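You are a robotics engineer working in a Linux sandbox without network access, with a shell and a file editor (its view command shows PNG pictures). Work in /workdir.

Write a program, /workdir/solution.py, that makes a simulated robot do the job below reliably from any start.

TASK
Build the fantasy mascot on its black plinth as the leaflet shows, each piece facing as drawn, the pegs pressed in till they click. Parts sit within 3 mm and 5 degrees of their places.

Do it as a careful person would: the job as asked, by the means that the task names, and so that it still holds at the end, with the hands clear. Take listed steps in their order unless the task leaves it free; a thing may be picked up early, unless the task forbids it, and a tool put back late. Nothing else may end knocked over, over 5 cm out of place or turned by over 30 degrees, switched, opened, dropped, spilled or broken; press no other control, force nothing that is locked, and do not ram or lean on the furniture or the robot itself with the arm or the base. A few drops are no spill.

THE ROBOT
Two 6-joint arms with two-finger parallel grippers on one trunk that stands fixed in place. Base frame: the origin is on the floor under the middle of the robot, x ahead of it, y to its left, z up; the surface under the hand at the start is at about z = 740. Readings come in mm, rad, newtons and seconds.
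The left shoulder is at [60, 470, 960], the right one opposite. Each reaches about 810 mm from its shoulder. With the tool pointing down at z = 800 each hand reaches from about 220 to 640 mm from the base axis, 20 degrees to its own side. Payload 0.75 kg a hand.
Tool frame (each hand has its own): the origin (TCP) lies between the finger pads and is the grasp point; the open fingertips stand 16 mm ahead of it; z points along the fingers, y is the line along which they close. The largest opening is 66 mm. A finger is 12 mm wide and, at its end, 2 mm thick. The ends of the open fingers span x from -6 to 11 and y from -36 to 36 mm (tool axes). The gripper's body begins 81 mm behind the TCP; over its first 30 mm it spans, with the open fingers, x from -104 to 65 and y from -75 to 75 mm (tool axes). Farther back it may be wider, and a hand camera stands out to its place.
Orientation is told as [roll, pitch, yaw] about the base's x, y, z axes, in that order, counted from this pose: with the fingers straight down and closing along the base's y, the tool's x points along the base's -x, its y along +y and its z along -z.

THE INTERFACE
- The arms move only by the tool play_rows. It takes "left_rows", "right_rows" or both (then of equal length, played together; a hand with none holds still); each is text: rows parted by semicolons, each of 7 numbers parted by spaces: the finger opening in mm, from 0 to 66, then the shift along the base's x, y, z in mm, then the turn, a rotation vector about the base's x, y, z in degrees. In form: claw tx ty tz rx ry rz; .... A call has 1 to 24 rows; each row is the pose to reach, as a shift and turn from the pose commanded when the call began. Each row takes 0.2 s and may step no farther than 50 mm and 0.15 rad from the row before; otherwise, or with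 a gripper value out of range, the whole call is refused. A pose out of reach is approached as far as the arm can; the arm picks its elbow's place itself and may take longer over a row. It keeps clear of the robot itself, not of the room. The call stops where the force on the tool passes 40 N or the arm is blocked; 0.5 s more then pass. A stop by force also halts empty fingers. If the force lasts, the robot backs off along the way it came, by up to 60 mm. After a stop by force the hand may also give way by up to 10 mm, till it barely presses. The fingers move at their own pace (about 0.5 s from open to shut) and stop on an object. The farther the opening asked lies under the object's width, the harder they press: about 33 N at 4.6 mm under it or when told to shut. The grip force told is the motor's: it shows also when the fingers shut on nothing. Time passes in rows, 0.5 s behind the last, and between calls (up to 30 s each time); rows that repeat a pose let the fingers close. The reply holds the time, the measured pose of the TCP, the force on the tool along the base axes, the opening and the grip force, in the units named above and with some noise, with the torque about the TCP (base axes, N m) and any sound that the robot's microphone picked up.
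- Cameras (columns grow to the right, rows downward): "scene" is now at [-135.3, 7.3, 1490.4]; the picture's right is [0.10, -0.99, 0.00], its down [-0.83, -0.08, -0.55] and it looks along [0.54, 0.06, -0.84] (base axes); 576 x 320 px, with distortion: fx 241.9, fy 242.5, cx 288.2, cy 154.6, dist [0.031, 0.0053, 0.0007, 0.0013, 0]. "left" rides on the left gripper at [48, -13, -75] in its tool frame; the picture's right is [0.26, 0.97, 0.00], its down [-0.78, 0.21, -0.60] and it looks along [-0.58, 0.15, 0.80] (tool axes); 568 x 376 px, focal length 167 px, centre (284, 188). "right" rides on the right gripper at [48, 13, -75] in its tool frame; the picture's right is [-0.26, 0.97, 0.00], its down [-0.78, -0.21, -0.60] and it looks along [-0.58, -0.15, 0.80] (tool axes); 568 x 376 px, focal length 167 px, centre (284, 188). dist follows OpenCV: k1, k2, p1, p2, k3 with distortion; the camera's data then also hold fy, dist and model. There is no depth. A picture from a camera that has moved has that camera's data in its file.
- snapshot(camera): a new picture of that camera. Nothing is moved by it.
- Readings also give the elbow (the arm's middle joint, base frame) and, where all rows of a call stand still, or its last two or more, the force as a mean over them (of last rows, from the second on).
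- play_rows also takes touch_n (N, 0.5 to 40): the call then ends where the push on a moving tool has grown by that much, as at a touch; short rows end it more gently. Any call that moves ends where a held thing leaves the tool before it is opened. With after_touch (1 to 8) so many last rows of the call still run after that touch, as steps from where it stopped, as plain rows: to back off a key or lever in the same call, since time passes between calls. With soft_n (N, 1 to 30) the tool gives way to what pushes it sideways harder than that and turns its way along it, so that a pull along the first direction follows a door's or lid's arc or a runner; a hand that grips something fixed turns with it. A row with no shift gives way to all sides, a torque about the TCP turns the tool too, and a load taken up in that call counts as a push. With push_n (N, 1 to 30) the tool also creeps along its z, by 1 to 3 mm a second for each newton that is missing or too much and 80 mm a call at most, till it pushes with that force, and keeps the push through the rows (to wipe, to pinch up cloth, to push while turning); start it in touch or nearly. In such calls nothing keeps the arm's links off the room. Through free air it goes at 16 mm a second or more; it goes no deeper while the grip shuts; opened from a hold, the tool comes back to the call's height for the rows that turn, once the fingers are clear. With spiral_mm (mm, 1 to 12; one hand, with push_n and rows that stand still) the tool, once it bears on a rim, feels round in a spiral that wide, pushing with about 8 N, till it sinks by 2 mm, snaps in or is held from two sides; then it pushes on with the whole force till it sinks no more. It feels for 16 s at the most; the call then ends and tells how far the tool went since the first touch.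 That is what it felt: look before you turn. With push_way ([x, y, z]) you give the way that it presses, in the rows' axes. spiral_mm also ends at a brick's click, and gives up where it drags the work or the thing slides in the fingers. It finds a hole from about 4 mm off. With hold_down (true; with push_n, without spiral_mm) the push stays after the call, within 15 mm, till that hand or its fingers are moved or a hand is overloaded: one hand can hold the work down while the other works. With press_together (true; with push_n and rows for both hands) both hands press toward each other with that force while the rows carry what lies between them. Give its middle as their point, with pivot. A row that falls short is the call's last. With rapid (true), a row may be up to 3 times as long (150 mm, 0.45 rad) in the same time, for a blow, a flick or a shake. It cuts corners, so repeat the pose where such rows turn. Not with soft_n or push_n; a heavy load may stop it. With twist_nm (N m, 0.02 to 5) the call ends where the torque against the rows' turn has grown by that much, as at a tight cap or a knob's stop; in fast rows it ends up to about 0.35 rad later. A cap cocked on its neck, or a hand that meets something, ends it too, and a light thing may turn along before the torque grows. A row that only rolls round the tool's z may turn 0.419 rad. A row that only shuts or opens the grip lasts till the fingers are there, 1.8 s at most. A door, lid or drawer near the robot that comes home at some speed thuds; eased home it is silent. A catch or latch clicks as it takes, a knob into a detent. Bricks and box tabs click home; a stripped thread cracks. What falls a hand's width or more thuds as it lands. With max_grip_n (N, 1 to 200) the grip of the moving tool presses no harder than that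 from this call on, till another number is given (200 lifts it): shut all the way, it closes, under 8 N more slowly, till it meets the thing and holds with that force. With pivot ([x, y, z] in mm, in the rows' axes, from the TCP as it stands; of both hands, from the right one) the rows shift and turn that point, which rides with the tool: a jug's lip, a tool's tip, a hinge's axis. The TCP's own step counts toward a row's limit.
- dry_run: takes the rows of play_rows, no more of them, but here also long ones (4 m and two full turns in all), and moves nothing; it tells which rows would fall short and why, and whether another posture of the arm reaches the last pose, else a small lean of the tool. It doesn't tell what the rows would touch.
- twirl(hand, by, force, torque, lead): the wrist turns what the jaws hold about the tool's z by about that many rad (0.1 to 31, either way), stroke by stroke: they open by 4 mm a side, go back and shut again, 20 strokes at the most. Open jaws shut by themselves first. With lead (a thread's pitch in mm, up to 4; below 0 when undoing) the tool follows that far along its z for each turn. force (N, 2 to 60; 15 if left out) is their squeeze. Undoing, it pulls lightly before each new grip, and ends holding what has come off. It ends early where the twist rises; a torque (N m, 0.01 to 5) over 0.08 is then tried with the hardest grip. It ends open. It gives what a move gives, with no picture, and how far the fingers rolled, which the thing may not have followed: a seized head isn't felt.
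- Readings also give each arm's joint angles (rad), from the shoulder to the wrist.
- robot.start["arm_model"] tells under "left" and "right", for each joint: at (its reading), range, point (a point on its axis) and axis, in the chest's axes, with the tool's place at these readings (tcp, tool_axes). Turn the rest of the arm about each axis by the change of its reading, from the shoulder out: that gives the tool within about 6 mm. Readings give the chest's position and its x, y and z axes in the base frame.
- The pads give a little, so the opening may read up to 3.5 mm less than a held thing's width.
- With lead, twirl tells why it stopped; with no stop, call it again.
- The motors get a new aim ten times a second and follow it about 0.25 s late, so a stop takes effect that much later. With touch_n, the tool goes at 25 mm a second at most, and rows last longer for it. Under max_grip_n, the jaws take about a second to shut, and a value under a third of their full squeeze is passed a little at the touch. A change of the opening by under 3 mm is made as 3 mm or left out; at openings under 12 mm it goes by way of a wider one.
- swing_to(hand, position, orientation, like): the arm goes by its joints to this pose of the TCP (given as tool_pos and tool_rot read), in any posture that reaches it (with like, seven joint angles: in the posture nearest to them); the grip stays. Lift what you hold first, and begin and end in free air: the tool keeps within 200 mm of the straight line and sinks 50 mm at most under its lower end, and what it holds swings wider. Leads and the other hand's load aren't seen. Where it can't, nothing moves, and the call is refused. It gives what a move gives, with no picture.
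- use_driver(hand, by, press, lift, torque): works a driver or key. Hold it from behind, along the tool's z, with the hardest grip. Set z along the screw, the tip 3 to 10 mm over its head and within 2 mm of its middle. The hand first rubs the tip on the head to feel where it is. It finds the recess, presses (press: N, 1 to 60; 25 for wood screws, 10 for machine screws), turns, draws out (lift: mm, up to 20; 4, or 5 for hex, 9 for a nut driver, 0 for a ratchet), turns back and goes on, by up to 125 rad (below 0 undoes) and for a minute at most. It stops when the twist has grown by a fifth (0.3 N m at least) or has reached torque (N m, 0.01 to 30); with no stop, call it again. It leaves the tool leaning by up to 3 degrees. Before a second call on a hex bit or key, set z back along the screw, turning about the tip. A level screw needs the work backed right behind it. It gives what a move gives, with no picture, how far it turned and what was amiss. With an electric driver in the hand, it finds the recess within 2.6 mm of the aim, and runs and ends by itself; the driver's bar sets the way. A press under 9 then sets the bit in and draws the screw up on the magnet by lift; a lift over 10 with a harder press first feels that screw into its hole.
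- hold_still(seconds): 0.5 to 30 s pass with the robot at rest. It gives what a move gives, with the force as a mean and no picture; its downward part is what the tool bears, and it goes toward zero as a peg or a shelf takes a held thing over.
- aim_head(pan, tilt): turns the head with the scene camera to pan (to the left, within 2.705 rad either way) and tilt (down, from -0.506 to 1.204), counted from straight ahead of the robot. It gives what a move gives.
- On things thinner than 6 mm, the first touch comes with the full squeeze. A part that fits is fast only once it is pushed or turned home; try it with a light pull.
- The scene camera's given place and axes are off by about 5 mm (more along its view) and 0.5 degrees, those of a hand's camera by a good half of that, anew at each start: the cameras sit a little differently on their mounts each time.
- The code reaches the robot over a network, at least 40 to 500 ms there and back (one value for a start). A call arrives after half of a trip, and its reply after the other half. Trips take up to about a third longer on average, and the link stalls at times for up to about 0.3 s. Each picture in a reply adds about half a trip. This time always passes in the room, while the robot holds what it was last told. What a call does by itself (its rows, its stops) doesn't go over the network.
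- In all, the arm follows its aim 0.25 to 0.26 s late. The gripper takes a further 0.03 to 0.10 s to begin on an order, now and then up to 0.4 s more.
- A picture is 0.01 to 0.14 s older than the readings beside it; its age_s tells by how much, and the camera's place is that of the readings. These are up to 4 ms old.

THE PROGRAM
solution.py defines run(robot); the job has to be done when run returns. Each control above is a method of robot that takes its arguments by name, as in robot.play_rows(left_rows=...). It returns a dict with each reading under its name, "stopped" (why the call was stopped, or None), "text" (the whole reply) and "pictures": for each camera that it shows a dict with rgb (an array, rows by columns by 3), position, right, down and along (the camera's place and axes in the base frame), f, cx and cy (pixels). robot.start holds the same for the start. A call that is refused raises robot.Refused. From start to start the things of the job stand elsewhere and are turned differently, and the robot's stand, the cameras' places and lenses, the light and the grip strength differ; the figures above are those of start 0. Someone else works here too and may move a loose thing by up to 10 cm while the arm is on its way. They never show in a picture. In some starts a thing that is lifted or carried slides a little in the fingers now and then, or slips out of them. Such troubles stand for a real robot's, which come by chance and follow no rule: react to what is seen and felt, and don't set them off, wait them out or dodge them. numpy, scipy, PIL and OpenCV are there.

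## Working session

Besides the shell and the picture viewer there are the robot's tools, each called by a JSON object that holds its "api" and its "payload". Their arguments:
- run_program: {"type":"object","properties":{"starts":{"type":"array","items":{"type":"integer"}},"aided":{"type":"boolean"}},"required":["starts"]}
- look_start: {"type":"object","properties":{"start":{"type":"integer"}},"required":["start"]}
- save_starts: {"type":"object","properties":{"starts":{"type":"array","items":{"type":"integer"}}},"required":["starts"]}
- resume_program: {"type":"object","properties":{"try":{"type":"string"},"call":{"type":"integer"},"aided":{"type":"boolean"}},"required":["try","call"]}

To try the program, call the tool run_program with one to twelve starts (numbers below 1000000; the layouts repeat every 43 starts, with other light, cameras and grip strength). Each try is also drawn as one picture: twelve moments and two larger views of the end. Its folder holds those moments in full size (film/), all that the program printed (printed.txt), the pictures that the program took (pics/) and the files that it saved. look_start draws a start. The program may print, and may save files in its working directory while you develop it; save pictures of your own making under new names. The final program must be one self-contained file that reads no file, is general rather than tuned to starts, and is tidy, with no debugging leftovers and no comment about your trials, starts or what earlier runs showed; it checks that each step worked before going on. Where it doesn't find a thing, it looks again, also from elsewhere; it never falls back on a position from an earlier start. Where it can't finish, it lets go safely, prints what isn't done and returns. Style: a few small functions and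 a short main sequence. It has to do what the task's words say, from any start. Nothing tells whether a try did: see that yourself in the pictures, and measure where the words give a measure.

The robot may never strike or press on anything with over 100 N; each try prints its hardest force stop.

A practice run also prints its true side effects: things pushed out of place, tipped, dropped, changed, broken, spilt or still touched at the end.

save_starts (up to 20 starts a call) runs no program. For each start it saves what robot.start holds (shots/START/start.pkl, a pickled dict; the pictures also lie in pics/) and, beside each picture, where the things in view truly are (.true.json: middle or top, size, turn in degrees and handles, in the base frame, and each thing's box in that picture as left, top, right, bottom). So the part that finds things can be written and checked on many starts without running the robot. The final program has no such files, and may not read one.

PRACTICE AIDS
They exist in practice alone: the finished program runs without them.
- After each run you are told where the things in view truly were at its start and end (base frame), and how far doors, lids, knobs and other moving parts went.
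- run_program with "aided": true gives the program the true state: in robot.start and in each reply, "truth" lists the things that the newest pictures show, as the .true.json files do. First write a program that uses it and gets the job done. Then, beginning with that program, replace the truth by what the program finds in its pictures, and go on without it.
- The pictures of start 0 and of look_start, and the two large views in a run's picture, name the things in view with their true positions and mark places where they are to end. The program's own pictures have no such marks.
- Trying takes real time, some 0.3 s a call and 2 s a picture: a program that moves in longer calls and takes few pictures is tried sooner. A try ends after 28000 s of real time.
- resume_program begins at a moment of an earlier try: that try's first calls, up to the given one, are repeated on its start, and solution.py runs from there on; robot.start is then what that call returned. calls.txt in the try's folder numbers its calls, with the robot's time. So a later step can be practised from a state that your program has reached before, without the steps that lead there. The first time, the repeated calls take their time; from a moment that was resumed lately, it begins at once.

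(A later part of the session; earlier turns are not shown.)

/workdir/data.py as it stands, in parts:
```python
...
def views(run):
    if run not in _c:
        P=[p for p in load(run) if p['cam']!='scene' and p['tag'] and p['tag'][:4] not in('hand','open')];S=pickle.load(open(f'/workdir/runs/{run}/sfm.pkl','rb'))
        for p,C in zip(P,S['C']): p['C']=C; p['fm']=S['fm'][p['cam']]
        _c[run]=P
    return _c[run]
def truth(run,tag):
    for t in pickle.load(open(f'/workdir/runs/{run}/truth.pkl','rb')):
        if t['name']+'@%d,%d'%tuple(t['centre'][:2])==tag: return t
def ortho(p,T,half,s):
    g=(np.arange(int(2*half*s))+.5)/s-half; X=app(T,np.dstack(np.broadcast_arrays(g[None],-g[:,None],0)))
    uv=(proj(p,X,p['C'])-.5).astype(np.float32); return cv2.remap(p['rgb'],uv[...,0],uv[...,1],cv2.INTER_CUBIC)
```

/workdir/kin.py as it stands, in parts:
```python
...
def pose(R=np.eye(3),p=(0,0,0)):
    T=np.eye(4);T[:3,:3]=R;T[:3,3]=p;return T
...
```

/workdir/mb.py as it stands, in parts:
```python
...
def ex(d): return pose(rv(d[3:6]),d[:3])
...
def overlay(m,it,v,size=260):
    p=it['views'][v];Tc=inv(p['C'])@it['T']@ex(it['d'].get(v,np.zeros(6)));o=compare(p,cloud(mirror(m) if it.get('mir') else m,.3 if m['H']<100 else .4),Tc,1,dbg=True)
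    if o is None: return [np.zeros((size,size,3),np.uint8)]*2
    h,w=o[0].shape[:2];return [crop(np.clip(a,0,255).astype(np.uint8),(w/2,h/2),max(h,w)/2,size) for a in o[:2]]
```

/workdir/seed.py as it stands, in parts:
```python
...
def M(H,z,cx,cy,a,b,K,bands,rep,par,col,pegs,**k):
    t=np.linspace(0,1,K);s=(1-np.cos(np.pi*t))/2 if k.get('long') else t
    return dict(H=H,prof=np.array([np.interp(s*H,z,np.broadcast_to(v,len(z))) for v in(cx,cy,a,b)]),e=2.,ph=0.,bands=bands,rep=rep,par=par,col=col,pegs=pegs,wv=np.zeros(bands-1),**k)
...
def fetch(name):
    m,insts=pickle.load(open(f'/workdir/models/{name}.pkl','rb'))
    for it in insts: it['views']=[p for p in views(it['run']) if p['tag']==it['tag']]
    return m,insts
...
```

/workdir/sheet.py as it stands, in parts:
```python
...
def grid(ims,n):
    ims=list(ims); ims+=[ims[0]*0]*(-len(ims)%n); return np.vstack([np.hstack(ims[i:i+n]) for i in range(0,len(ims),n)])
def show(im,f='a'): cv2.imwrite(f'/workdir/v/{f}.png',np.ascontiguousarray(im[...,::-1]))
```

```bash
cd /workdir; cat kin.py bot.py data.py sheet.py tru.py
```

```text
import numpy as np
from scipy.spatial.transform import Rotation as Rot
SIDE={'left':1,'right':-1}
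QMIN=np.array([-3.054,-1.815,0.035,-3.054,-1.832,-3.054]); QMAX=np.array([3.054,1.221,3.106,3.054,2.199,3.054])
UP=np.array([0,0,1.]); DOWN=np.diag([-1.,1,-1])
def rv(v): return Rot.from_rotvec(v).as_matrix()
def lg(R): return Rot.from_matrix(R).as_rotvec()
def rx(a): c,s=np.cos(a),np.sin(a); return np.array([[1,0,0],[0,c,-s],[0,s,c]])
def ry(a): c,s=np.cos(a),np.sin(a); return np.array([[c,0,s],[0,1,0],[-s,0,c]])
def rz(a): c,s=np.cos(a),np.sin(a); return np.array([[c,-s,0],[s,c,0],[0,0,1]])
def pose(R=np.eye(3),p=(0,0,0)):
    T=np.eye(4);T[:3,:3]=R;T[:3,3]=p;return T
def inv(T): return pose(T[:3,:3].T,-T[:3,:3].T@T[:3,3])
def app(T,P): return np.asarray(P)@T[:3,:3].T+T[:3,3]
def unit(v): v=np.asarray(v,float); return v/np.linalg.norm(v,axis=-1,keepdims=True)
def chain(h,q):
    s=-SIDE[h]; S=np.array([60,470.*SIDE[h],960])
    R1=rz(s*q[0]);R2=R1@ry(q[1]);E=S+R2@[59.55,0,300];R3=R2@ry(q[2]);W=E+300*R3[:,2]
    R4=R3@rz(s*q[3]);R5=R4@ry(q[4]);R6=R5@rz(s*q[5])
    return pose(R6,W+199.7*R6[:,2]),np.array([S,S,E,W,W,W]),np.array([s*UP,R1[:,1],R1[:,1],s*R3[:,2],R4[:,1],s*R5[:,2]])
def fk(h,q): return chain(h,q)[0]
def jac(h,q):
    T,P,A=chain(h,q); return np.vstack([np.cross(A,T[:3,3]-P).T,A.T])
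def iks(h,T):
    s=-SIDE[h]; W=T[:3,3]-199.7*T[:3,2]-[60,470.*SIDE[h],960]
    a=np.arctan2(W[1],W[0]); r=np.hypot(W[0],W[1]); d=np.linalg.norm(W); L=np.hypot(59.55,300); o=np.arctan2(59.55,300)
    c=(d*d-L*L-9e4)/(600*L)
    if abs(c)>1: return []
    e=np.arccos(c); q2=np.arctan2(r,W[2])-np.arctan2(300*np.sin(e),L+300*np.cos(e))-o; q3=e+o
    M=(rz(a)@ry(q2+q3)).T@T[:3,:3]; out=[]
    for k in (1,-1):
        q=np.array([s*a,q2,q3,s*np.arctan2(k*M[1,2],k*M[0,2]),k*np.arccos(np.clip(M[2,2],-1,1)),s*np.arctan2(k*M[2,1],-k*M[2,0])])
        out.append(q)
    return out
def ik(h,T,near):
    o=iks(h,T)
    if not o: return None
    o=[near+(q-near+np.pi)%(2*np.pi)-np.pi for q in o]
    return min(o,key=lambda q:np.abs(q-near).sum())
def rdq(r,h): return np.delete(r[h+'_joint angles'],2)
def rdT(r,h): return pose(Rot.from_euler('xyz',r[h+'_tool_rot']).as_matrix()@DOWN,r[h+'_tool_pos'])
def campose(p): 
    R=np.array([p['right'],p['down'],p['along']]).T; u,_,v=np.linalg.svd(R); return pose(u@v,p['position'])
from kin import *
import pickle
CAM={h:pose(np.array([[.2562*s,-.7754,-.5772],[.9666,.2058*s,.1528*s],[0,-.5972,.8021]]),[48.5,-13*s,-74.7]) for h,s in SIDE.items()}
for h in CAM:
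    u,_,v=np.linalg.svd(CAM[h][:3,:3]); CAM[h][:3,:3]=u@v
def ok(q,m=.08): return q is not None and (q>QMIN+m).all() and (q<QMAX-m).all()
BOX=np.array([[x,y,z] for x in(-104,65) for y in(-75,75) for z in(-81,-111)]+[[x,y,16] for x in(-6,11) for y in(-36,36)])
class Bot:
    def __init__(s,robot):
        s.r=robot; s.last=robot.start; s.cmd={h:rdT(s.last,h) for h in SIDE}; s.open={h:min(66,s.last[h+'_opening']) for h in SIDE}; s.pics=[]; s.truth=[]
    def q(s,h): return rdq(s.last,h)
    def T(s,h): return rdT(s.last,h)
    def rows(s,h,Ts,**kw):
        c=s.cmd[h]
        txt=';'.join('%.1f '%s.open[h]+' '.join('%.3f'%x for x in np.r_[T[:3,3]-c[:3,3],np.degrees(lg(T[:3,:3]@c[:3,:3].T))]) for T in Ts)
        r=s.last=s.r.play_rows(**{h+'_rows':txt},**kw); s.cmd[h]=Ts[-1].copy()
        if r['stopped']: print('STOP',r['stopped']); s.cmd[h]=s.T(h)
        return r
    def path(s,h,Ts,hold=1,**kw):
        Ts=list(Ts)+[Ts[-1]]*hold
        for i in range(0,len(Ts),24):
            r=s.rows(h,Ts[i:i+24],**kw)
            if r['stopped']: break
        return r
    def line(s,h,T,step=40,hold=1,**kw):
        c=s.cmd[h]; d=T[:3,3]-c[:3,3]; w=lg(T[:3,:3]@c[:3,:3].T); n=int(max(np.linalg.norm(d)/step,np.linalg.norm(w)/.14))+1
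        return s.path(h,[pose(rv(w*i/n)@c[:3,:3],c[:3,3]+d*i/n) for i in range(1,n+1)],hold,**kw)
    def joint(s,h,q1,floor=0,hold=1):
        q0=ik(h,s.cmd[h],s.q(h)); n=1
        if q0 is None: q0=s.q(h)
        while True:
            Ts=[fk(h,q0+(q1-q0)*i/n) for i in range(n+1)]
            for i,T in enumerate(Ts): T[2,3]+=min(max(0,floor-app(T,BOX)[:,2].min()),25*min(i,n-i))
            if all(np.linalg.norm(a[:3,3]-b[:3,3])<45 and np.linalg.norm(lg(a[:3,:3]@b[:3,:3].T))<.145 for a,b in zip(Ts,Ts[1:])): break
            n+=1; assert n<300
        return s.path(h,Ts[1:],hold)
    def snap(s,cam,tag=''):
        r=s.r.snapshot(camera=cam); p=dict(r['pictures'][cam]); p['cam']=cam; p['tag']=tag; p['truth']=r.get('truth')
        p['read']={k:v for k,v in s.last.items() if k not in('pictures','truth','text')}; p['cmd']={h:s.cmd[h].copy() for h in SIDE}
        s.pics.append(p); return p
    def save(s): pickle.dump(s.pics,open('pics.pkl','wb'))
from sheet import *
RUNS=['008_start0','008_start4','009_start8','009_start17']
_c={}
def views(run):
    if run not in _c:
        P=[p for p in load(run) if p['cam']!='scene' and p['tag'] and p['tag'][:4] not in('hand','open')];S=pickle.load(open(f'/workdir/runs/{run}/sfm.pkl','rb'))
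        for p,C in zip(P,S['C']): p['C']=C; p['fm']=S['fm'][p['cam']]
        _c[run]=P
    return _c[run]
def truth(run,tag):
    for t in pickle.load(open(f'/workdir/runs/{run}/truth.pkl','rb')):
        if t['name']+'@%d,%d'%tuple(t['centre'][:2])==tag: return t
def ortho(p,T,half,s):
    g=(np.arange(int(2*half*s))+.5)/s-half; X=app(T,np.dstack(np.broadcast_arrays(g[None],-g[:,None],0)))
    uv=(proj(p,X,p['C'])-.5).astype(np.float32); return cv2.remap(p['rgb'],uv[...,0],uv[...,1],cv2.INTER_CUBIC)
import pickle,sys,cv2
from kin import *
def load(run): return pickle.load(open(f'/workdir/runs/{run}/pics.pkl','rb'))
def proj(p,P,C=None):
    X=app(inv(campose(p) if C is None else C),P); return X[...,:2]/X[...,2:]*p['f']+[p['cx'],p['cy']]
def crop(im,c,r,out):
    s=out/(2*r); M=np.array([[s,0,out/2-s*c[0]],[0,s,out/2-s*c[1]]]); return cv2.warpAffine(im,M,(out,out),flags=cv2.INTER_CUBIC)
def grid(ims,n):
    ims=list(ims); ims+=[ims[0]*0]*(-len(ims)%n); return np.vstack([np.hstack(ims[i:i+n]) for i in range(0,len(ims),n)])
def show(im,f='a'): cv2.imwrite(f'/workdir/v/{f}.png',np.ascontiguousarray(im[...,::-1]))
import json
def things(s):
    th={}
    for c in ['scene','left','right']:
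        for t in json.load(open(f'shots/{s}/pics/000_{c}.true.json'))['things']:
            th[(t['name'],tuple(t['centre']))]=t
    return list(th.values())
```

```bash
cd /workdir; cat seed.py ref1.py unw.py collect.py fake.py; ls start0/pics
```

```text
from mb import *
def M(H,z,cx,cy,a,b,K,bands,rep,par,col,pegs,**k):
    t=np.linspace(0,1,K);s=(1-np.cos(np.pi*t))/2 if k.get('long') else t
    return dict(H=H,prof=np.array([np.interp(s*H,z,np.broadcast_to(v,len(z))) for v in(cx,cy,a,b)]),e=2.,ph=0.,bands=bands,rep=rep,par=par,col=col,pegs=pegs,wv=np.zeros(bands-1),**k)
MS={
'front leg':M(62,[0,6,15,35,55,62],[-5,-5.5,0,0,0,0],0,[14,15.5,8,8.5,11.5,12],[8,9,7,7.5,9,9],13,5,4,0,('purple','pink','yellow'),[[0,0,11,8],[0,0,9,8]]),
'big hind leg':M(62,[0,6,15,25,40,50,62],[-6,-6,4,7,0,-1,-1],0,[17,18,8,10,20,21,19],[9,10,7,7.5,10,10,9],13,5,5,0,('orange','teal','purple'),[[0,0,11,8],[0,0,9,8]]),
'ruffed neck':M(38,[0,6,13,20,28,38],0,0,[9,15,19,15,11,11],[10,16,21,16,11,11],13,4,8,1,('yellow','purple','red'),[[0,0,20,8],[0,0,10,8]]),
'curved tail':M(68,[0,10,25,40,55,68],[0,3,12,21,25,26],0,[6,8,8,8.5,8.5,8],[6,8,9,9,9,8],11,6,4,1,('pink','teal','yellow'),[[0,0,17,8],[26,0,8,6]]),
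'tail flame':M(48,[0,12,25,38,48],[0,-1,2,9,14],0,[9,13.5,11.5,5,.5],[7,8,7,3.5,.5],11,4,5,1,('orange','yellow','red'),[]),
'back spine':M(30,[0,8,18,30],[0,1,4,10],0,[5,7.5,5,.5],[4,4.5,3.5,.5],9,3,4,0,('yellow','blue','red'),[[0,0,14,6]]),
'horn':M(49,[0,10,25,38,49],[0,-1,-5,-12,-21],[0,-.5,-3,-8,-14],[5,5.8,5,3,.5],[5,5.8,5,3,.5],9,6,3,1,('red','white','yellow'),[[0,0,14,6]],mir=True),
'ear':M(40,[0,10,20,30,40],[0,1,4,8,12],[0,-2,-6,-13,-21],[4,4.5,4,3,.5],[4,8,9,7,1],9,4,5,1,('blue','yellow','pink'),[[0,0,13,6]],mir=True),
'wing':M(94,[0,10,25,45,65,80,94],[0,0,3,9,21,33,47],[0,-1,-4,-11,-21,-29,-37],[5,12,23,31,29,17,.5],[4,4,4,4,4,3,.5],13,7,10,0,('pink','yellow','purple'),[[0,0,17,7]],mir=True),
'mascot head':M(87,[0,3,10,25,45,62,78,84,87],0,[-6,-6,-6,-4,-1,0,0,0,0],[2,8,12,16,23,25,21,13,3],[2,7,11,14,20,21.5,18,11,3],15,6,10,0,('green','pink','yellow'),[],long=True),
'mascot body':M(170,[0,4,15,40,85,130,155,166,170],0,0,[3,13,23,28,29,27,21,12,3],[3,15,26,32,33,31,24,14,3],15,9,12,1,('teal','yellow','pink'),[],long=True,caps=('yellow','pink')),
}
def instances(name):
    out=[]
    for run in RUNS:
        for t in pickle.load(open(f'/workdir/runs/{run}/truth.pkl','rb')):
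            if t['name'].endswith(name.strip('2')):
                tag=t['name']+'@%d,%d'%tuple(t['centre'][:2]);L=[p for p in views(run) if p['tag']==tag]
                if run=='008_start0' and ('body' in name or 'spine' in name): continue
                if len(L)>=10: out.append(dict(t=t,tag=tag,run=run,views=L,mir=t['name'].startswith('right')))
    return out
def cands(m,it):
    t=it['t'];lo,hi=bbox(mirror(m) if it['mir'] else m);tl=np.radians(t['tilt']);out=[]
    for roll in np.radians([0] if t['tilt']<10 else np.arange(0,360,10)):
        R=ry(tl*(t['tilt']>=10))@rz(roll);R=rz(np.radians(t['yaw'])-np.arctan2(R[1,0],R[0,0]))@R;out.append(pose(R,np.array(t['centre'])-R@(lo+hi)/2))
    return out
def store(name,m,insts): pickle.dump((m,[{k:v for k,v in it.items() if k!='views'} for it in insts]),open(f'/workdir/models/{name}.pkl','wb'))
def fetch(name):
    m,insts=pickle.load(open(f'/workdir/models/{name}.pkl','rb'))
    for it in insts: it['views']=[p for p in views(it['run']) if p['tag']==it['tag']]
    return m,insts
if __name__=='__main__':
    for name in list(MS)[int(sys.argv[1])::2]:
        m=MS[name];insts=instances(name)[:5]
        for it in insts:
            cl=cloud(mirror(m) if it['mir'] else m,.7);Ts=cands(m,it);Ts=Ts[9::18] if 'leg' in name else Ts;sc,Ts=zip(*[centred(it['views'][::2],cl,T) for T in Ts]);it['T']=Ts[int(np.argmax(sc))];print(it['t']['name'],int(np.argmax(sc))*10,round(max(sc),2),it['T'][2,:3].round(2),end='; ')
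        for mir in(False,True):
            L=[it for it in insts if it['mir']==mir];es=[]
            if not L: continue
            for ph in np.arange(8)/8:
                cl=cloud(dict(mirror(m) if mir else m,ph=ph),.8);o=[compare(p,cl,inv(p['C'])@it['T'],2) for it in L for p in it['views'][::2]];es.append(np.mean([a[2] for a in o if a]))
            print('\n   phase',np.round(es,3),end='');m['ph2' if mir else 'ph']=np.argmin(es)/8
        joint(m,insts,[2,2,2,2],False,sig=(.2,.001),verbose=False);joint(m,insts,[2,2],fixed=('e','wv','pegs'),sig=(.2,.001));print();store(name,m,insts)
from seed import *
for name in list(MS)[int(sys.argv[1])::2]:
    m,insts=fetch(name);print(name,end=' ')
    if name=='curved tail': insts=[it for it in insts if it['t']['tilt']>90]
    for rnd in range(2):
      for mir in(False,True):
        L=[it for it in insts if it['mir']==mir]
        if not L: continue
        key='ph2' if mir else 'ph';U=[unwrap(m,[it],120,180).astype(F) for it in L];best=[]
        for rep in (range(max(2,m['rep']-2),m['rep']+3) if not mir else [m['rep']]):
            for ph in np.arange(0,1,1/16):
                v,u=np.meshgrid((119.5-np.arange(120))/120*m['bands'],((np.arange(180)+.5)/180+m[key]/m['rep'])*rep-ph,indexing='ij');A=blur(pattern(v,u,m),1);A=A/(A.sum(2,keepdims=True)+40);A-=A.mean(1,keepdims=True)
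                best.append((sum(((blur(x,1)/(blur(x,1).sum(2,keepdims=True)+40)-np.array(COL[m['col'][0]])/(sum(COL[m['col'][0]])+40))*A).sum(2)[x.sum(2)>60].sum() for x in U),rep,ph))
        _,rep,ph=max(best);print('rep',rep,ph,end=' ')
        if not mir and rep!=m['rep'] and 'ph2' in m: m['ph2']*=rep/m['rep']
        m['rep']=rep;m[key]=ph
      joint(m,insts,[2,2,2,2] if rnd==0 else [2,1,1,1],fixed=('e','wv') if rnd==0 else ('wv',),sig=(.3,.0015),verbose=False)
    joint(m,insts,[1],fixed=('wv',),sig=(.3,.0015));lo,hi=bbox(m)
    print((hi-lo).round(1),'H %.1f e %.2f ph %.2f'%(m['H'],m['e'],m['ph']),np.round(m['pegs'],1).tolist(),np.round([np.median(list(it['err'].values())) for it in insts],2),flush=True);store(name,m,insts)
from seed import *
ims=[]
for name in (sys.argv[1:] or MS):
    m,insts=fetch(name);u=unwrap(m,[it for it in insts if not it['mir']][:1],230,370);cv2.putText(u,name,(3,14),0,.5,(255,255,255),1);ims.append(np.hstack([u,overlay(m,insts[0],3,230)[1]]))
show(grid(ims,3))
import sys; sys.path.insert(0,'/workdir')
from bot import *
def run(robot,names=('left ear','right ear','left horn','right horn','tail flame','right wing','curved tail','ruffed neck','big hind leg','front leg','left wing'),nviews=14):
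    b=Bot(robot); known={}
    def note(tr):
        for t in tr: known[(t['name'],tuple(t['centre']))]=t
    note(robot.start['truth'])
    park={h:ik(h,pose(DOWN,[330,SIDE[h]*480,1020]),b.q(h)) for h in SIDE}
    for h in SIDE: b.joint(h,park[h])
    b.last=robot.aim_head(pan=0,tilt=0.9); note(b.snap('scene')['truth']); b.last=robot.aim_head(pan=2,tilt=-.4); b.snap('scene'); b.snap('right')
    for h in SIDE:
        for x,y in ([(330,450),(330,250),(330,50),(540,50),(560,250),(560,450)] if h=='left' else [(x,y) for x in(300,420,560) for y in(520,400,280,160,40)[::1 if x!=420 else -1]]):
            b.joint(h,ik(h,pose(rv(-.45*unit(np.cross(UP,[x-60,SIDE[h]*(y-470),0])))@DOWN,[x,SIDE[h]*y,850]),b.q(h))); note(b.snap(h,'scan')['truth'])
        b.joint(h,park[h]); b.snap(h)
    pickle.dump(list(known.values()),open('truth.pkl','wb'))
    rng=np.random.default_rng(1)
    for h in SIDE:
        seen=0
        for t in sorted(known.values(),key=lambda t:t['centre'][1]):
            c=np.array(t['centre'])
            if (c[1]>0)!=(h=='left'): continue
            if names and t['name'] not in names: continue
            if t['name']=='back spine':
                seen+=1
                if seen not in(1,3): continue
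            big=max(t['size'])>150
            cand=[]
            for k in range(4000):
                yaw=rng.uniform(-np.pi,np.pi); az=rng.uniform(0,2*np.pi); tl=rng.uniform(0,1.0)
                R=rv(tl*np.array([np.cos(az),np.sin(az),0]))@rz(yaw)@DOWN
                off=np.array([rng.uniform(15,40),0,rng.uniform(25,45)+(35 if big or 'wing' in t['name'] else 0)])
                T=pose(R,c-R@off); B=app(T,BOX)
                top=max(768,*[u['foot_top_z'][1]+8 if u['tilt']<10 else 0 for u in known.values() if np.linalg.norm(np.array(u['centre'][:2])-T[:2,3])<max(u['size'])/2+70],0)
                if B[8:,2].min()<top or B[:8,2].min()<(835 if abs(c[1]-100)<200 else 805) or (B[:,0]>690+0.2*(B[:,2]-740)+200*(np.abs(B[:,1]-50)>300)).any() or (B[:8,0].min()<180 and B[:8,2].min()<860): continue
                q=ik(h,T,park[h])
                if not ok(q,.15) or q[4]<.35 or abs(q[3])>1.5 or q[2]<.3: continue
                cand.append((q,unit((T@CAM[h])[:3,3]-c)))
            if not cand: continue
            sel=[max(cand,key=lambda a:a[1][2])]
            while len(sel)<min(nviews*(2 if big else 1),len(cand)): sel.append(min(cand,key=lambda a:max(a[1]@s[1] for s in sel)))
            first=True
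            while sel:
                i=int(np.argmin([np.abs((s[0]-b.q(h))*[3,3,3,1,1,1]).max() for s in sel])); q=sel.pop(i)[0]
                if first: b.joint(h,b.q(h)-[0,.1,0,0,0,0])
                b.joint(h,q,floor=830 if first else 790,hold=2); first=False
                b.snap(h,t['name']+'@%d,%d'%tuple(c[:2]))
        b.joint(h,b.q(h)-[0,.15,0,0,0,0]); b.joint(h,park[h],floor=840)
    b.save()
    # the hands look at each other
    for k,(op,R,p) in enumerate([(66,rx(1.57)@DOWN,[330,-20,960]),(66,rx(1.57)@rz(1.57)@DOWN,[330,-20,960]),(20,rx(1.57)@rz(-1.57)@DOWN,[330,-20,960]),(66,rx(1.57)@rz(3.0)@DOWN,[330,-20,960])]):
        b.open['right']=op; b.joint('right',ik('right',pose(R,p),b.q('right')))
        for Rl,pl in [(rz(-1.57)@ry(-.2)@DOWN,[330,30,1060]),(rz(-2.4)@ry(-.9)@DOWN,[430,50,960]),(rz(-1.57)@ry(-.9)@DOWN,[330,70,960])]:
            q=ik('left',pose(Rl,pl),b.q('left'))
            if ok(q): b.joint('left',q); b.snap('left','hand'); b.snap('right','hand')
        b.joint('left',ik('left',pose(rz(-1.57)@ry(-.5)@DOWN,[330,150,1040]),b.q('left')))
    for op in(66,55,44,33,22,11,0):
        b.open={h:op for h in SIDE}
        for h in SIDE: b.line(h,b.cmd[h],hold=4); b.snap(h,'open%d'%op)
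    b.save()
# dry offline run of a program against a trivial kinematic stand-in
import sys,pickle,runpy,os
sys.path.insert(0,'/workdir')
from kin import *
from tru import things
class F:
    def __init__(s,n):
        s.start=pickle.load(open(f'/workdir/shots/{n}/start.pkl','rb')); s.start['truth']=things(n); s.T={h:rdT(s.start,h) for h in SIDE}; s.r=dict(s.start); s.n=0; s.rows=0
    def play_rows(s,**k):
        s.n+=1
        for h in SIDE:
            if h+'_rows' in k:
                T0=s.T[h]
                for row in k[h+'_rows'].split(';'):
                    v=np.array(row.split(),float); T=pose(rv(np.radians(v[4:]))@T0[:3,:3],T0[:3,3]+v[1:4]); q=ik(h,T,rdq(s.r,h)); s.rows+=1
                    assert q is not None
                    s.r=dict(s.r); s.r[h+'_joint angles']=np.insert(q,2,0); s.r[h+'_tool_pos']=T[:3,3]; s.r[h+'_tool_rot']=Rot.from_matrix(T[:3,:3]@DOWN).as_euler('xyz'); s.T[h]=T
        return s.r
    def __getattr__(s,n): return lambda **k:s.r
f=F(int(sys.argv[1])); os.chdir('/tmp'); runpy.run_path('/workdir/solution.py')['run'](f); print(f.n,f.rows)
000_left.json
000_left.png
000_right.json
000_right.png
000_scene.json
000_scene.png
```

View /workdir/start0/pics/000_scene.png

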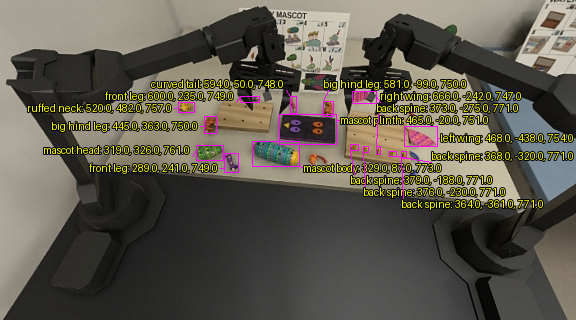

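```bash
cd /workdir; export OMP_NUM_THREADS=1 OPENBLAS_NUM_THREADS=1; time timeout 500 python unw.py
```

```text
real	0m8.216s
user	0m7.317s
sys	0m0.804s
```

View /workdir/v/a.png

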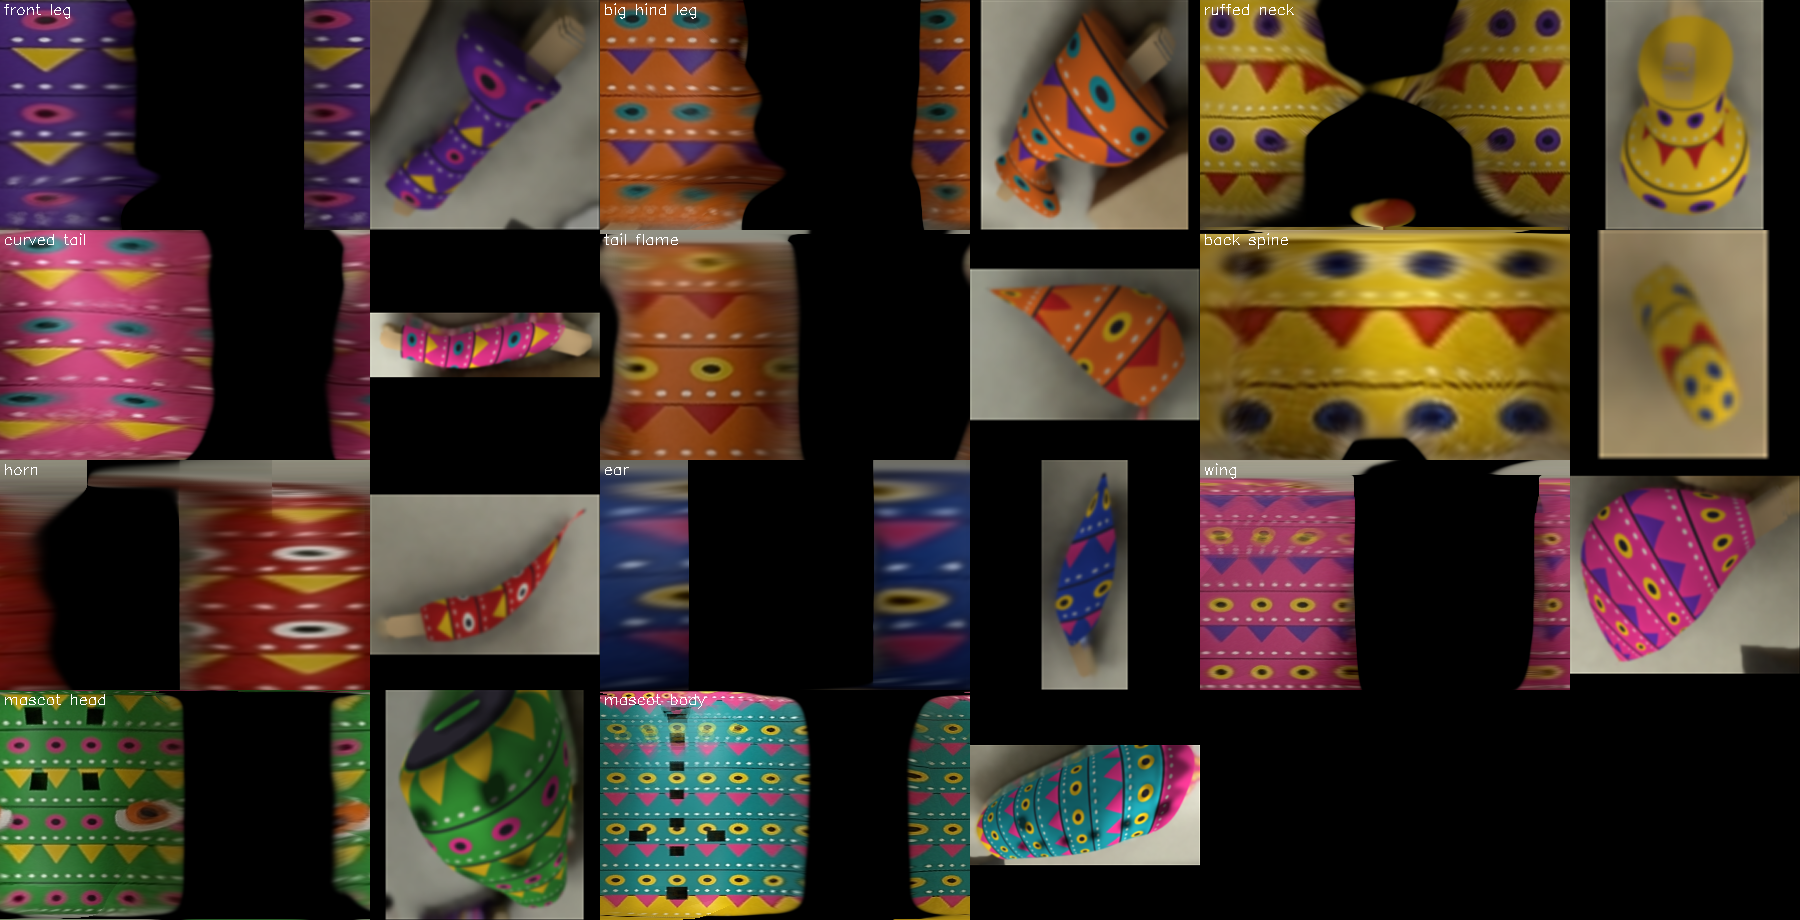

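```bash
cd /workdir; export OMP_NUM_THREADS=1 OPENBLAS_NUM_THREADS=1; cat > t.py <<'E'
from seed import *
ims=[]
for name in ['mascot body','mascot head']:
    m,insts=fetch(name);print(name,[(it['run'],len(it['views']),np.round(np.median(list(it['err'].values())),2)) for it in insts],m['H'],m['wv'].round(1));print(m['prof'].round(1))
    it=insts[0]
    for v in ([0,3,6,9,12,15] if 'body' in name else [0,2,4,6,8,10]):
        ims.append(overlay(m,it,v,440)[0])
show(grid(ims,4))
E
timeout 300 python t.py
```

```text
mascot body [('008_start4', 28, np.float32(0.45))] 167.94548243891563 [0. 0. 0. 0. 0. 0. 0. 0.]
[[ 0.   0.   0.   0.   0.   0.   0.   0.   0.   0.   0.   0.   0.   0.
   0. ]
 [ 1.2  0.4 -0.9 -2.2 -2.8 -2.5 -1.2  0.   0.6 -0.2 -1.8  0.5  2.6  2.7
  -0.4]
 [ 3.6 16.  22.9 25.5 27.1 28.2 28.5 28.7 28.5 28.2 27.  25.5 22.1 15.
   2. ]
 [ 2.1 15.  23.2 26.9 28.4 30.3 31.7 32.9 33.5 32.7 29.6 26.1 19.9 11.4
   0.3]]
mascot head [('008_start0', 14, np.float32(0.35)), ('008_start4', 14, np.float32(0.39))] 84.44618740513462 [0. 0. 0. 0. 0.]
[[  0.    0.    0.    0.    0.    0.    0.    0.    0.    0.    0.    0.
    0.    0.    0. ]
 [-12.4 -11.   -8.8  -7.6  -6.8  -6.   -3.3  -1.2  -0.2   0.1   0.3   0.
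    0.2   1.2  -1. ]
 [ -2.6   3.    8.2  11.9  13.6  15.4  17.8  20.5  23.3  24.1  24.1  23.
   21.9  18.1   7.3]
 [ -4.3   2.1   7.4   9.9  11.4  13.2  14.9  17.2  20.1  21.2  20.7  19.5
   18.   13.6   2.4]]
```

View /workdir/v/a.png

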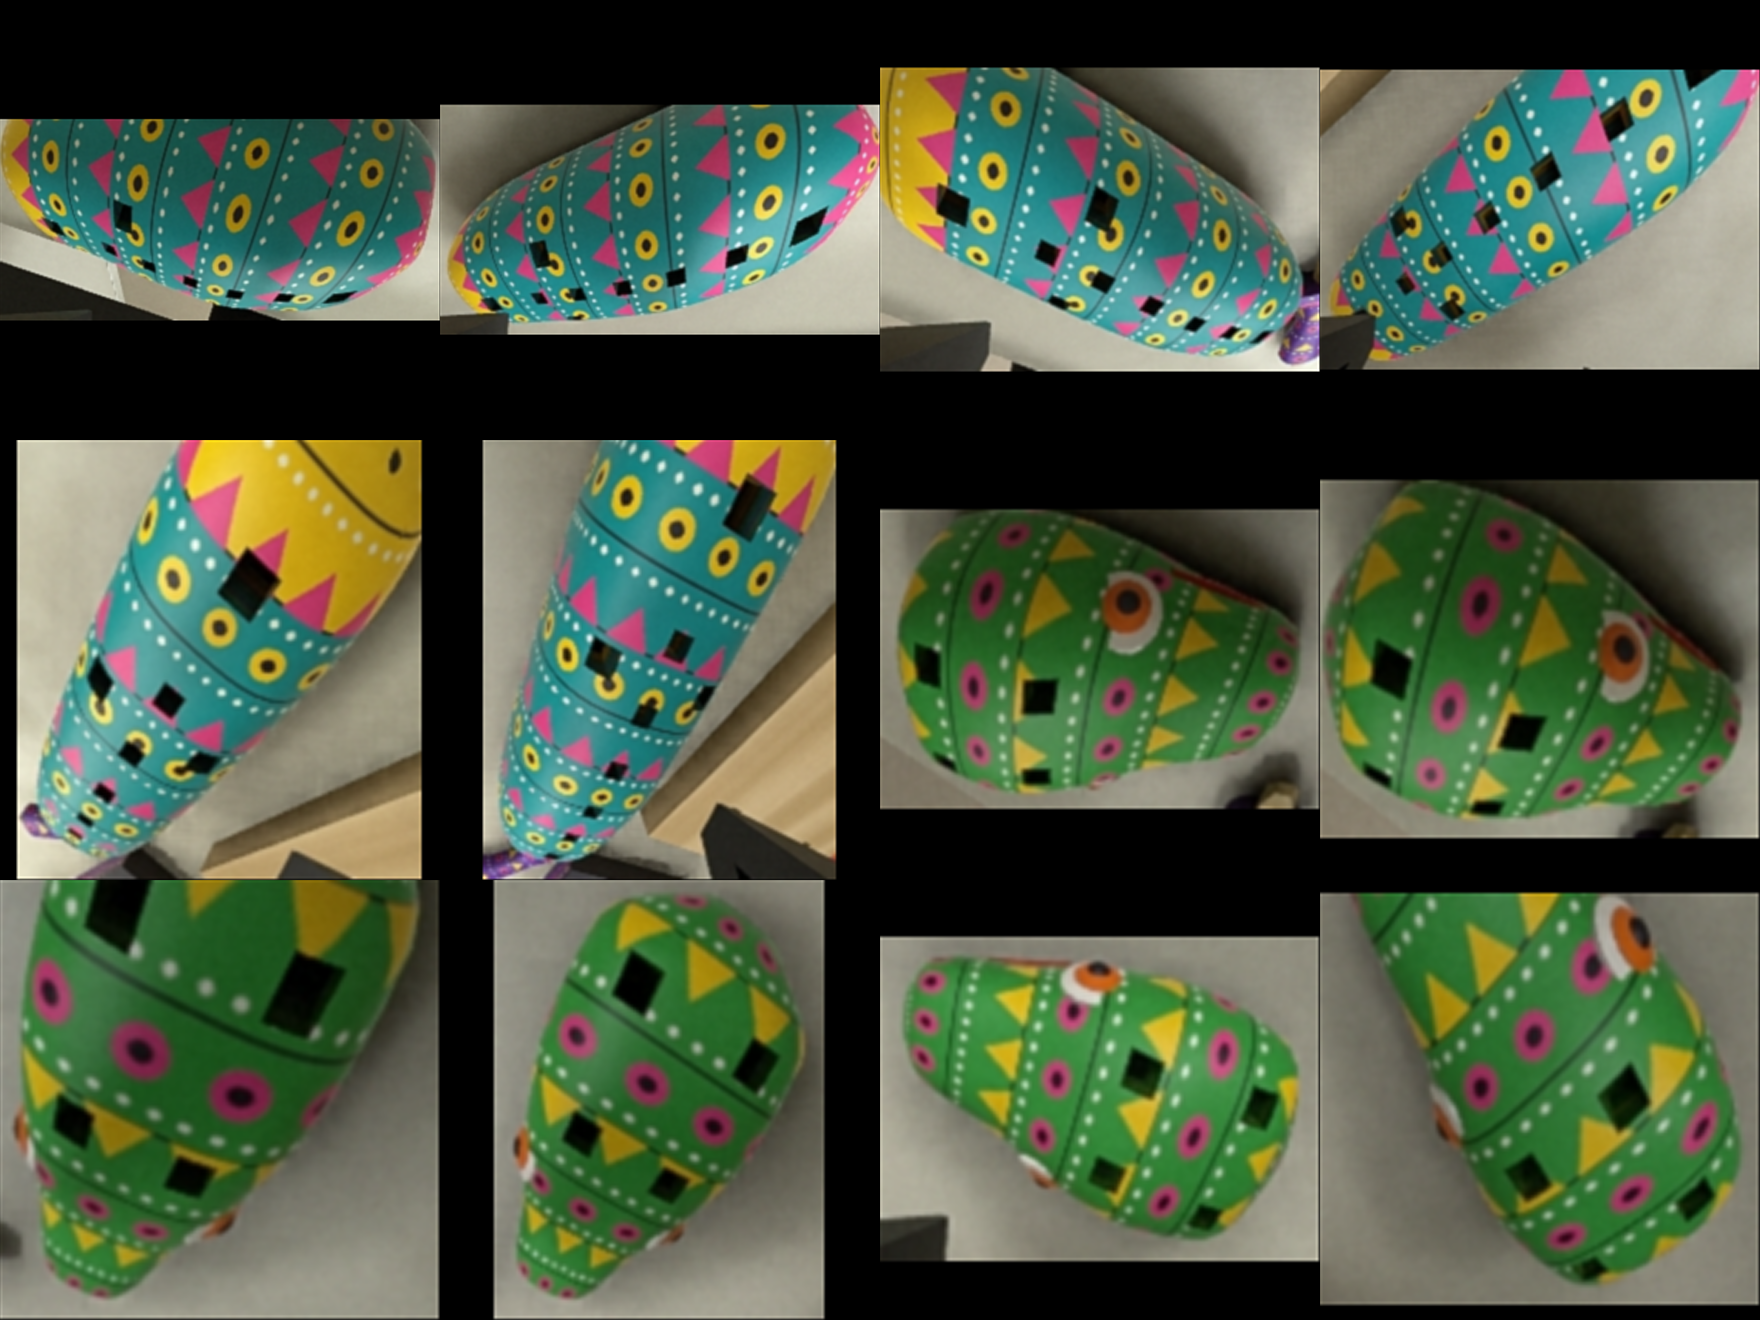

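```bash
cd /workdir; export OMP_NUM_THREADS=1 OPENBLAS_NUM_THREADS=1; cat > t.py <<'E'
from seed import *
from collections import Counter
for run in RUNS[:2]: print(run,Counter(p['tag'] for p in views(run)))
run=RUNS[1]
ims=[]
for key in ['plinth','block','leaflet']:
    L=[p for p in views(run) if key in p['tag']]
    print(key,len(L))
    if key=='plinth': ims+=[p['rgb'] for p in L[0:28:5]]
    elif L: ims+=[p['rgb'] for p in L[::len(L)//3][:3]]
show(grid(ims,3))
E
timeout 300 python t.py
```

```text
008_start0 Counter({'mascot body@329,87': 28, 'mascot plinth@465,-20': 28, 'front leg@600,235': 14, 'mascot head@319,326': 14, 'big hind leg@445,363': 14, 'ruffed neck@520,482': 14, 'left horn@592,-444': 14, 'left wing@468,-438': 14, 'back spine@364,-361': 14, 'back spine@373,-275': 14, 'big hind leg@581,-99': 14, 'tail flame@324,-45': 14, 'scan': 12, 'right wing@666,-242': 3})
008_start4 Counter({'mascot body@310,144': 28, 'mascot plinth@415,-70': 28, 'front leg@321,13': 14, 'ruffed neck@543,60': 14, 'big hind leg@548,123': 14, 'front leg@551,231': 14, 'curved tail@433,314': 14, 'mascot head@302,348': 14, 'left wing@503,-513': 14, 'back spine@340,-419': 14, 'back spine@341,-332': 14, 'scan': 12, 'big hind leg@236,-83': 3, 'right wing@269,-165': 1})
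plinth 28
block 0
leaflet 0
```

View /workdir/v/a.png

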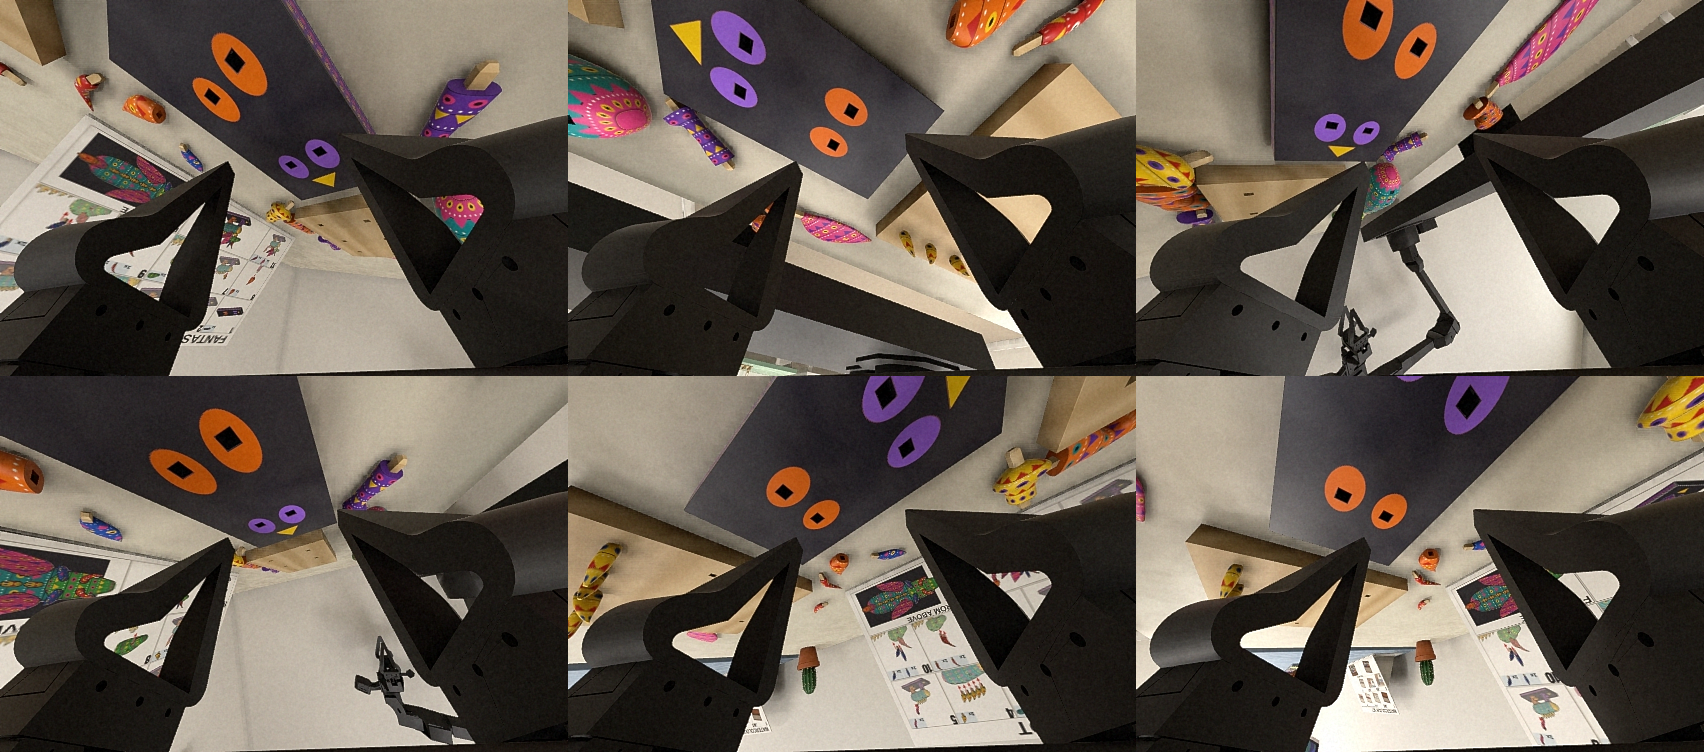

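```bash
cd /workdir; export OMP_NUM_THREADS=1 OPENBLAS_NUM_THREADS=1; cat > t.py <<'E'
from seed import *
outs=[]
for run in RUNS[:2]:
    L=[p for p in views(run) if 'plinth' in p['tag']];t=truth(run,L[0]['tag']);print(t['centre'],t['yaw'],t['size'])
    from scipy.optimize import minimize
    def stack(T,s):
        A=[];W=[]
        for p in L:
            a=ortho(p,T,125,s).astype(F);q=dict(p,rgb=(cv2.dilate(p['fm'],np.ones((9,9)))==0).astype(np.uint8)*255);w=(ortho(q,T,125,s)>250)*1.
            g=(np.arange(250*s)+.5)/s-125;X=app(inv(p['C'])@T,np.dstack(np.broadcast_arrays(g[None],-g[:,None],0)));w=w*(X[...,2]>10)*(100/np.linalg.norm(X,axis=2))**4
            A.append(a);W.append(w[...,None])
        A=np.array(A);W=np.array(W);m=(A*W).sum(0)/(W.sum(0)+1e-9);return m,A,W
    T0=pose(rz(np.radians(t['yaw'])),[*t['centre'][:2],762])
    def cost(d):
        m,A,W=stack(T0@ex([0,0,d[0],d[1]/100,d[2]/100,0]),1);return (((A-m)**2*W)[:,85:165,30:220]).sum()/W[:,85:165,30:220].sum()
    r=minimize(cost,[0,0,0],method='Nelder-Mead',options=dict(maxfev=70,initial_simplex=np.r_[np.zeros((1,3)),np.diag([2,1,1])]));print(r.x,r.fun)
    T=T0@ex([0,0,r.x[0],r.x[1]/100,r.x[2]/100,0]);m=stack(T,5)[0];pickle.dump(T,open(f'models/plinthT_{run}.pkl','wb'))
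    mm=lambda u,v:((u+.5)/5-125,125-(v+.5)/5)
    sat=m.max(2)-m.min(2);M=(sat>45).astype(np.uint8);M[:420]=0;M[830:]=0;M[:,:110]=0;M[:,1140:]=0
    cs,hi=cv2.findContours(M,cv2.RETR_CCOMP,cv2.CHAIN_APPROX_NONE)
    for c,h in zip(cs,hi[0]):
        if cv2.contourArea(c)>300:
            x,y,w,hh=cv2.boundingRect(c);print('hole' if h[3]>=0 else 'blob',np.round(mm(x+w/2-.5,y+hh/2-.5),2),w/5,hh/5,m[y+hh//2,x+w//6].round())
    g=m.mean(2)
    for sl,ax in((g[560:690].mean(0),0),(g[:,400:800].mean(1),1)):
        d=np.abs(np.diff(sl));a=np.argmax(d[60:140] if ax==0 else d[300:400])+(60 if ax==0 else 300);b=np.argmax(d[1110:1190] if ax==0 else d[850:950])+(1110 if ax==0 else 850);print('edge',mm(a+.5,a+.5)[ax],mm(b+.5,b+.5)[ax])
    print(m[600:650,600:650].mean((0,1)))
    outs.append(np.clip(m[310:940],0,255).astype(np.uint8))
show(np.vstack(outs))
E
timeout 500 python t.py
```

```text
[465.0, -20.0, 751.0] -90.0 [210.0, 110.0, 22.0]
[-2.43364198  0.7965535   0.85789609] 86.56633054794763
blob [-88.5   1.8] 11.8 5.2 [27. 18.  3.]
edge -112.4 111.19999999999999
edge 53.599999999999994 -63.0
[0. 0. 0.]
[415.0, -70.0, 751.0] -90.0 [210.0, 110.0, 22.0]
[ 7.49182844  1.44465874 -1.1517055 ] 184.43824240283723
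blob [-46.6 -10.3] 9.2 16.2 [48. 45. 44.]
edge -100.2 106.0
edge 56.0 -48.19999999999999
[0. 0. 0.]
```

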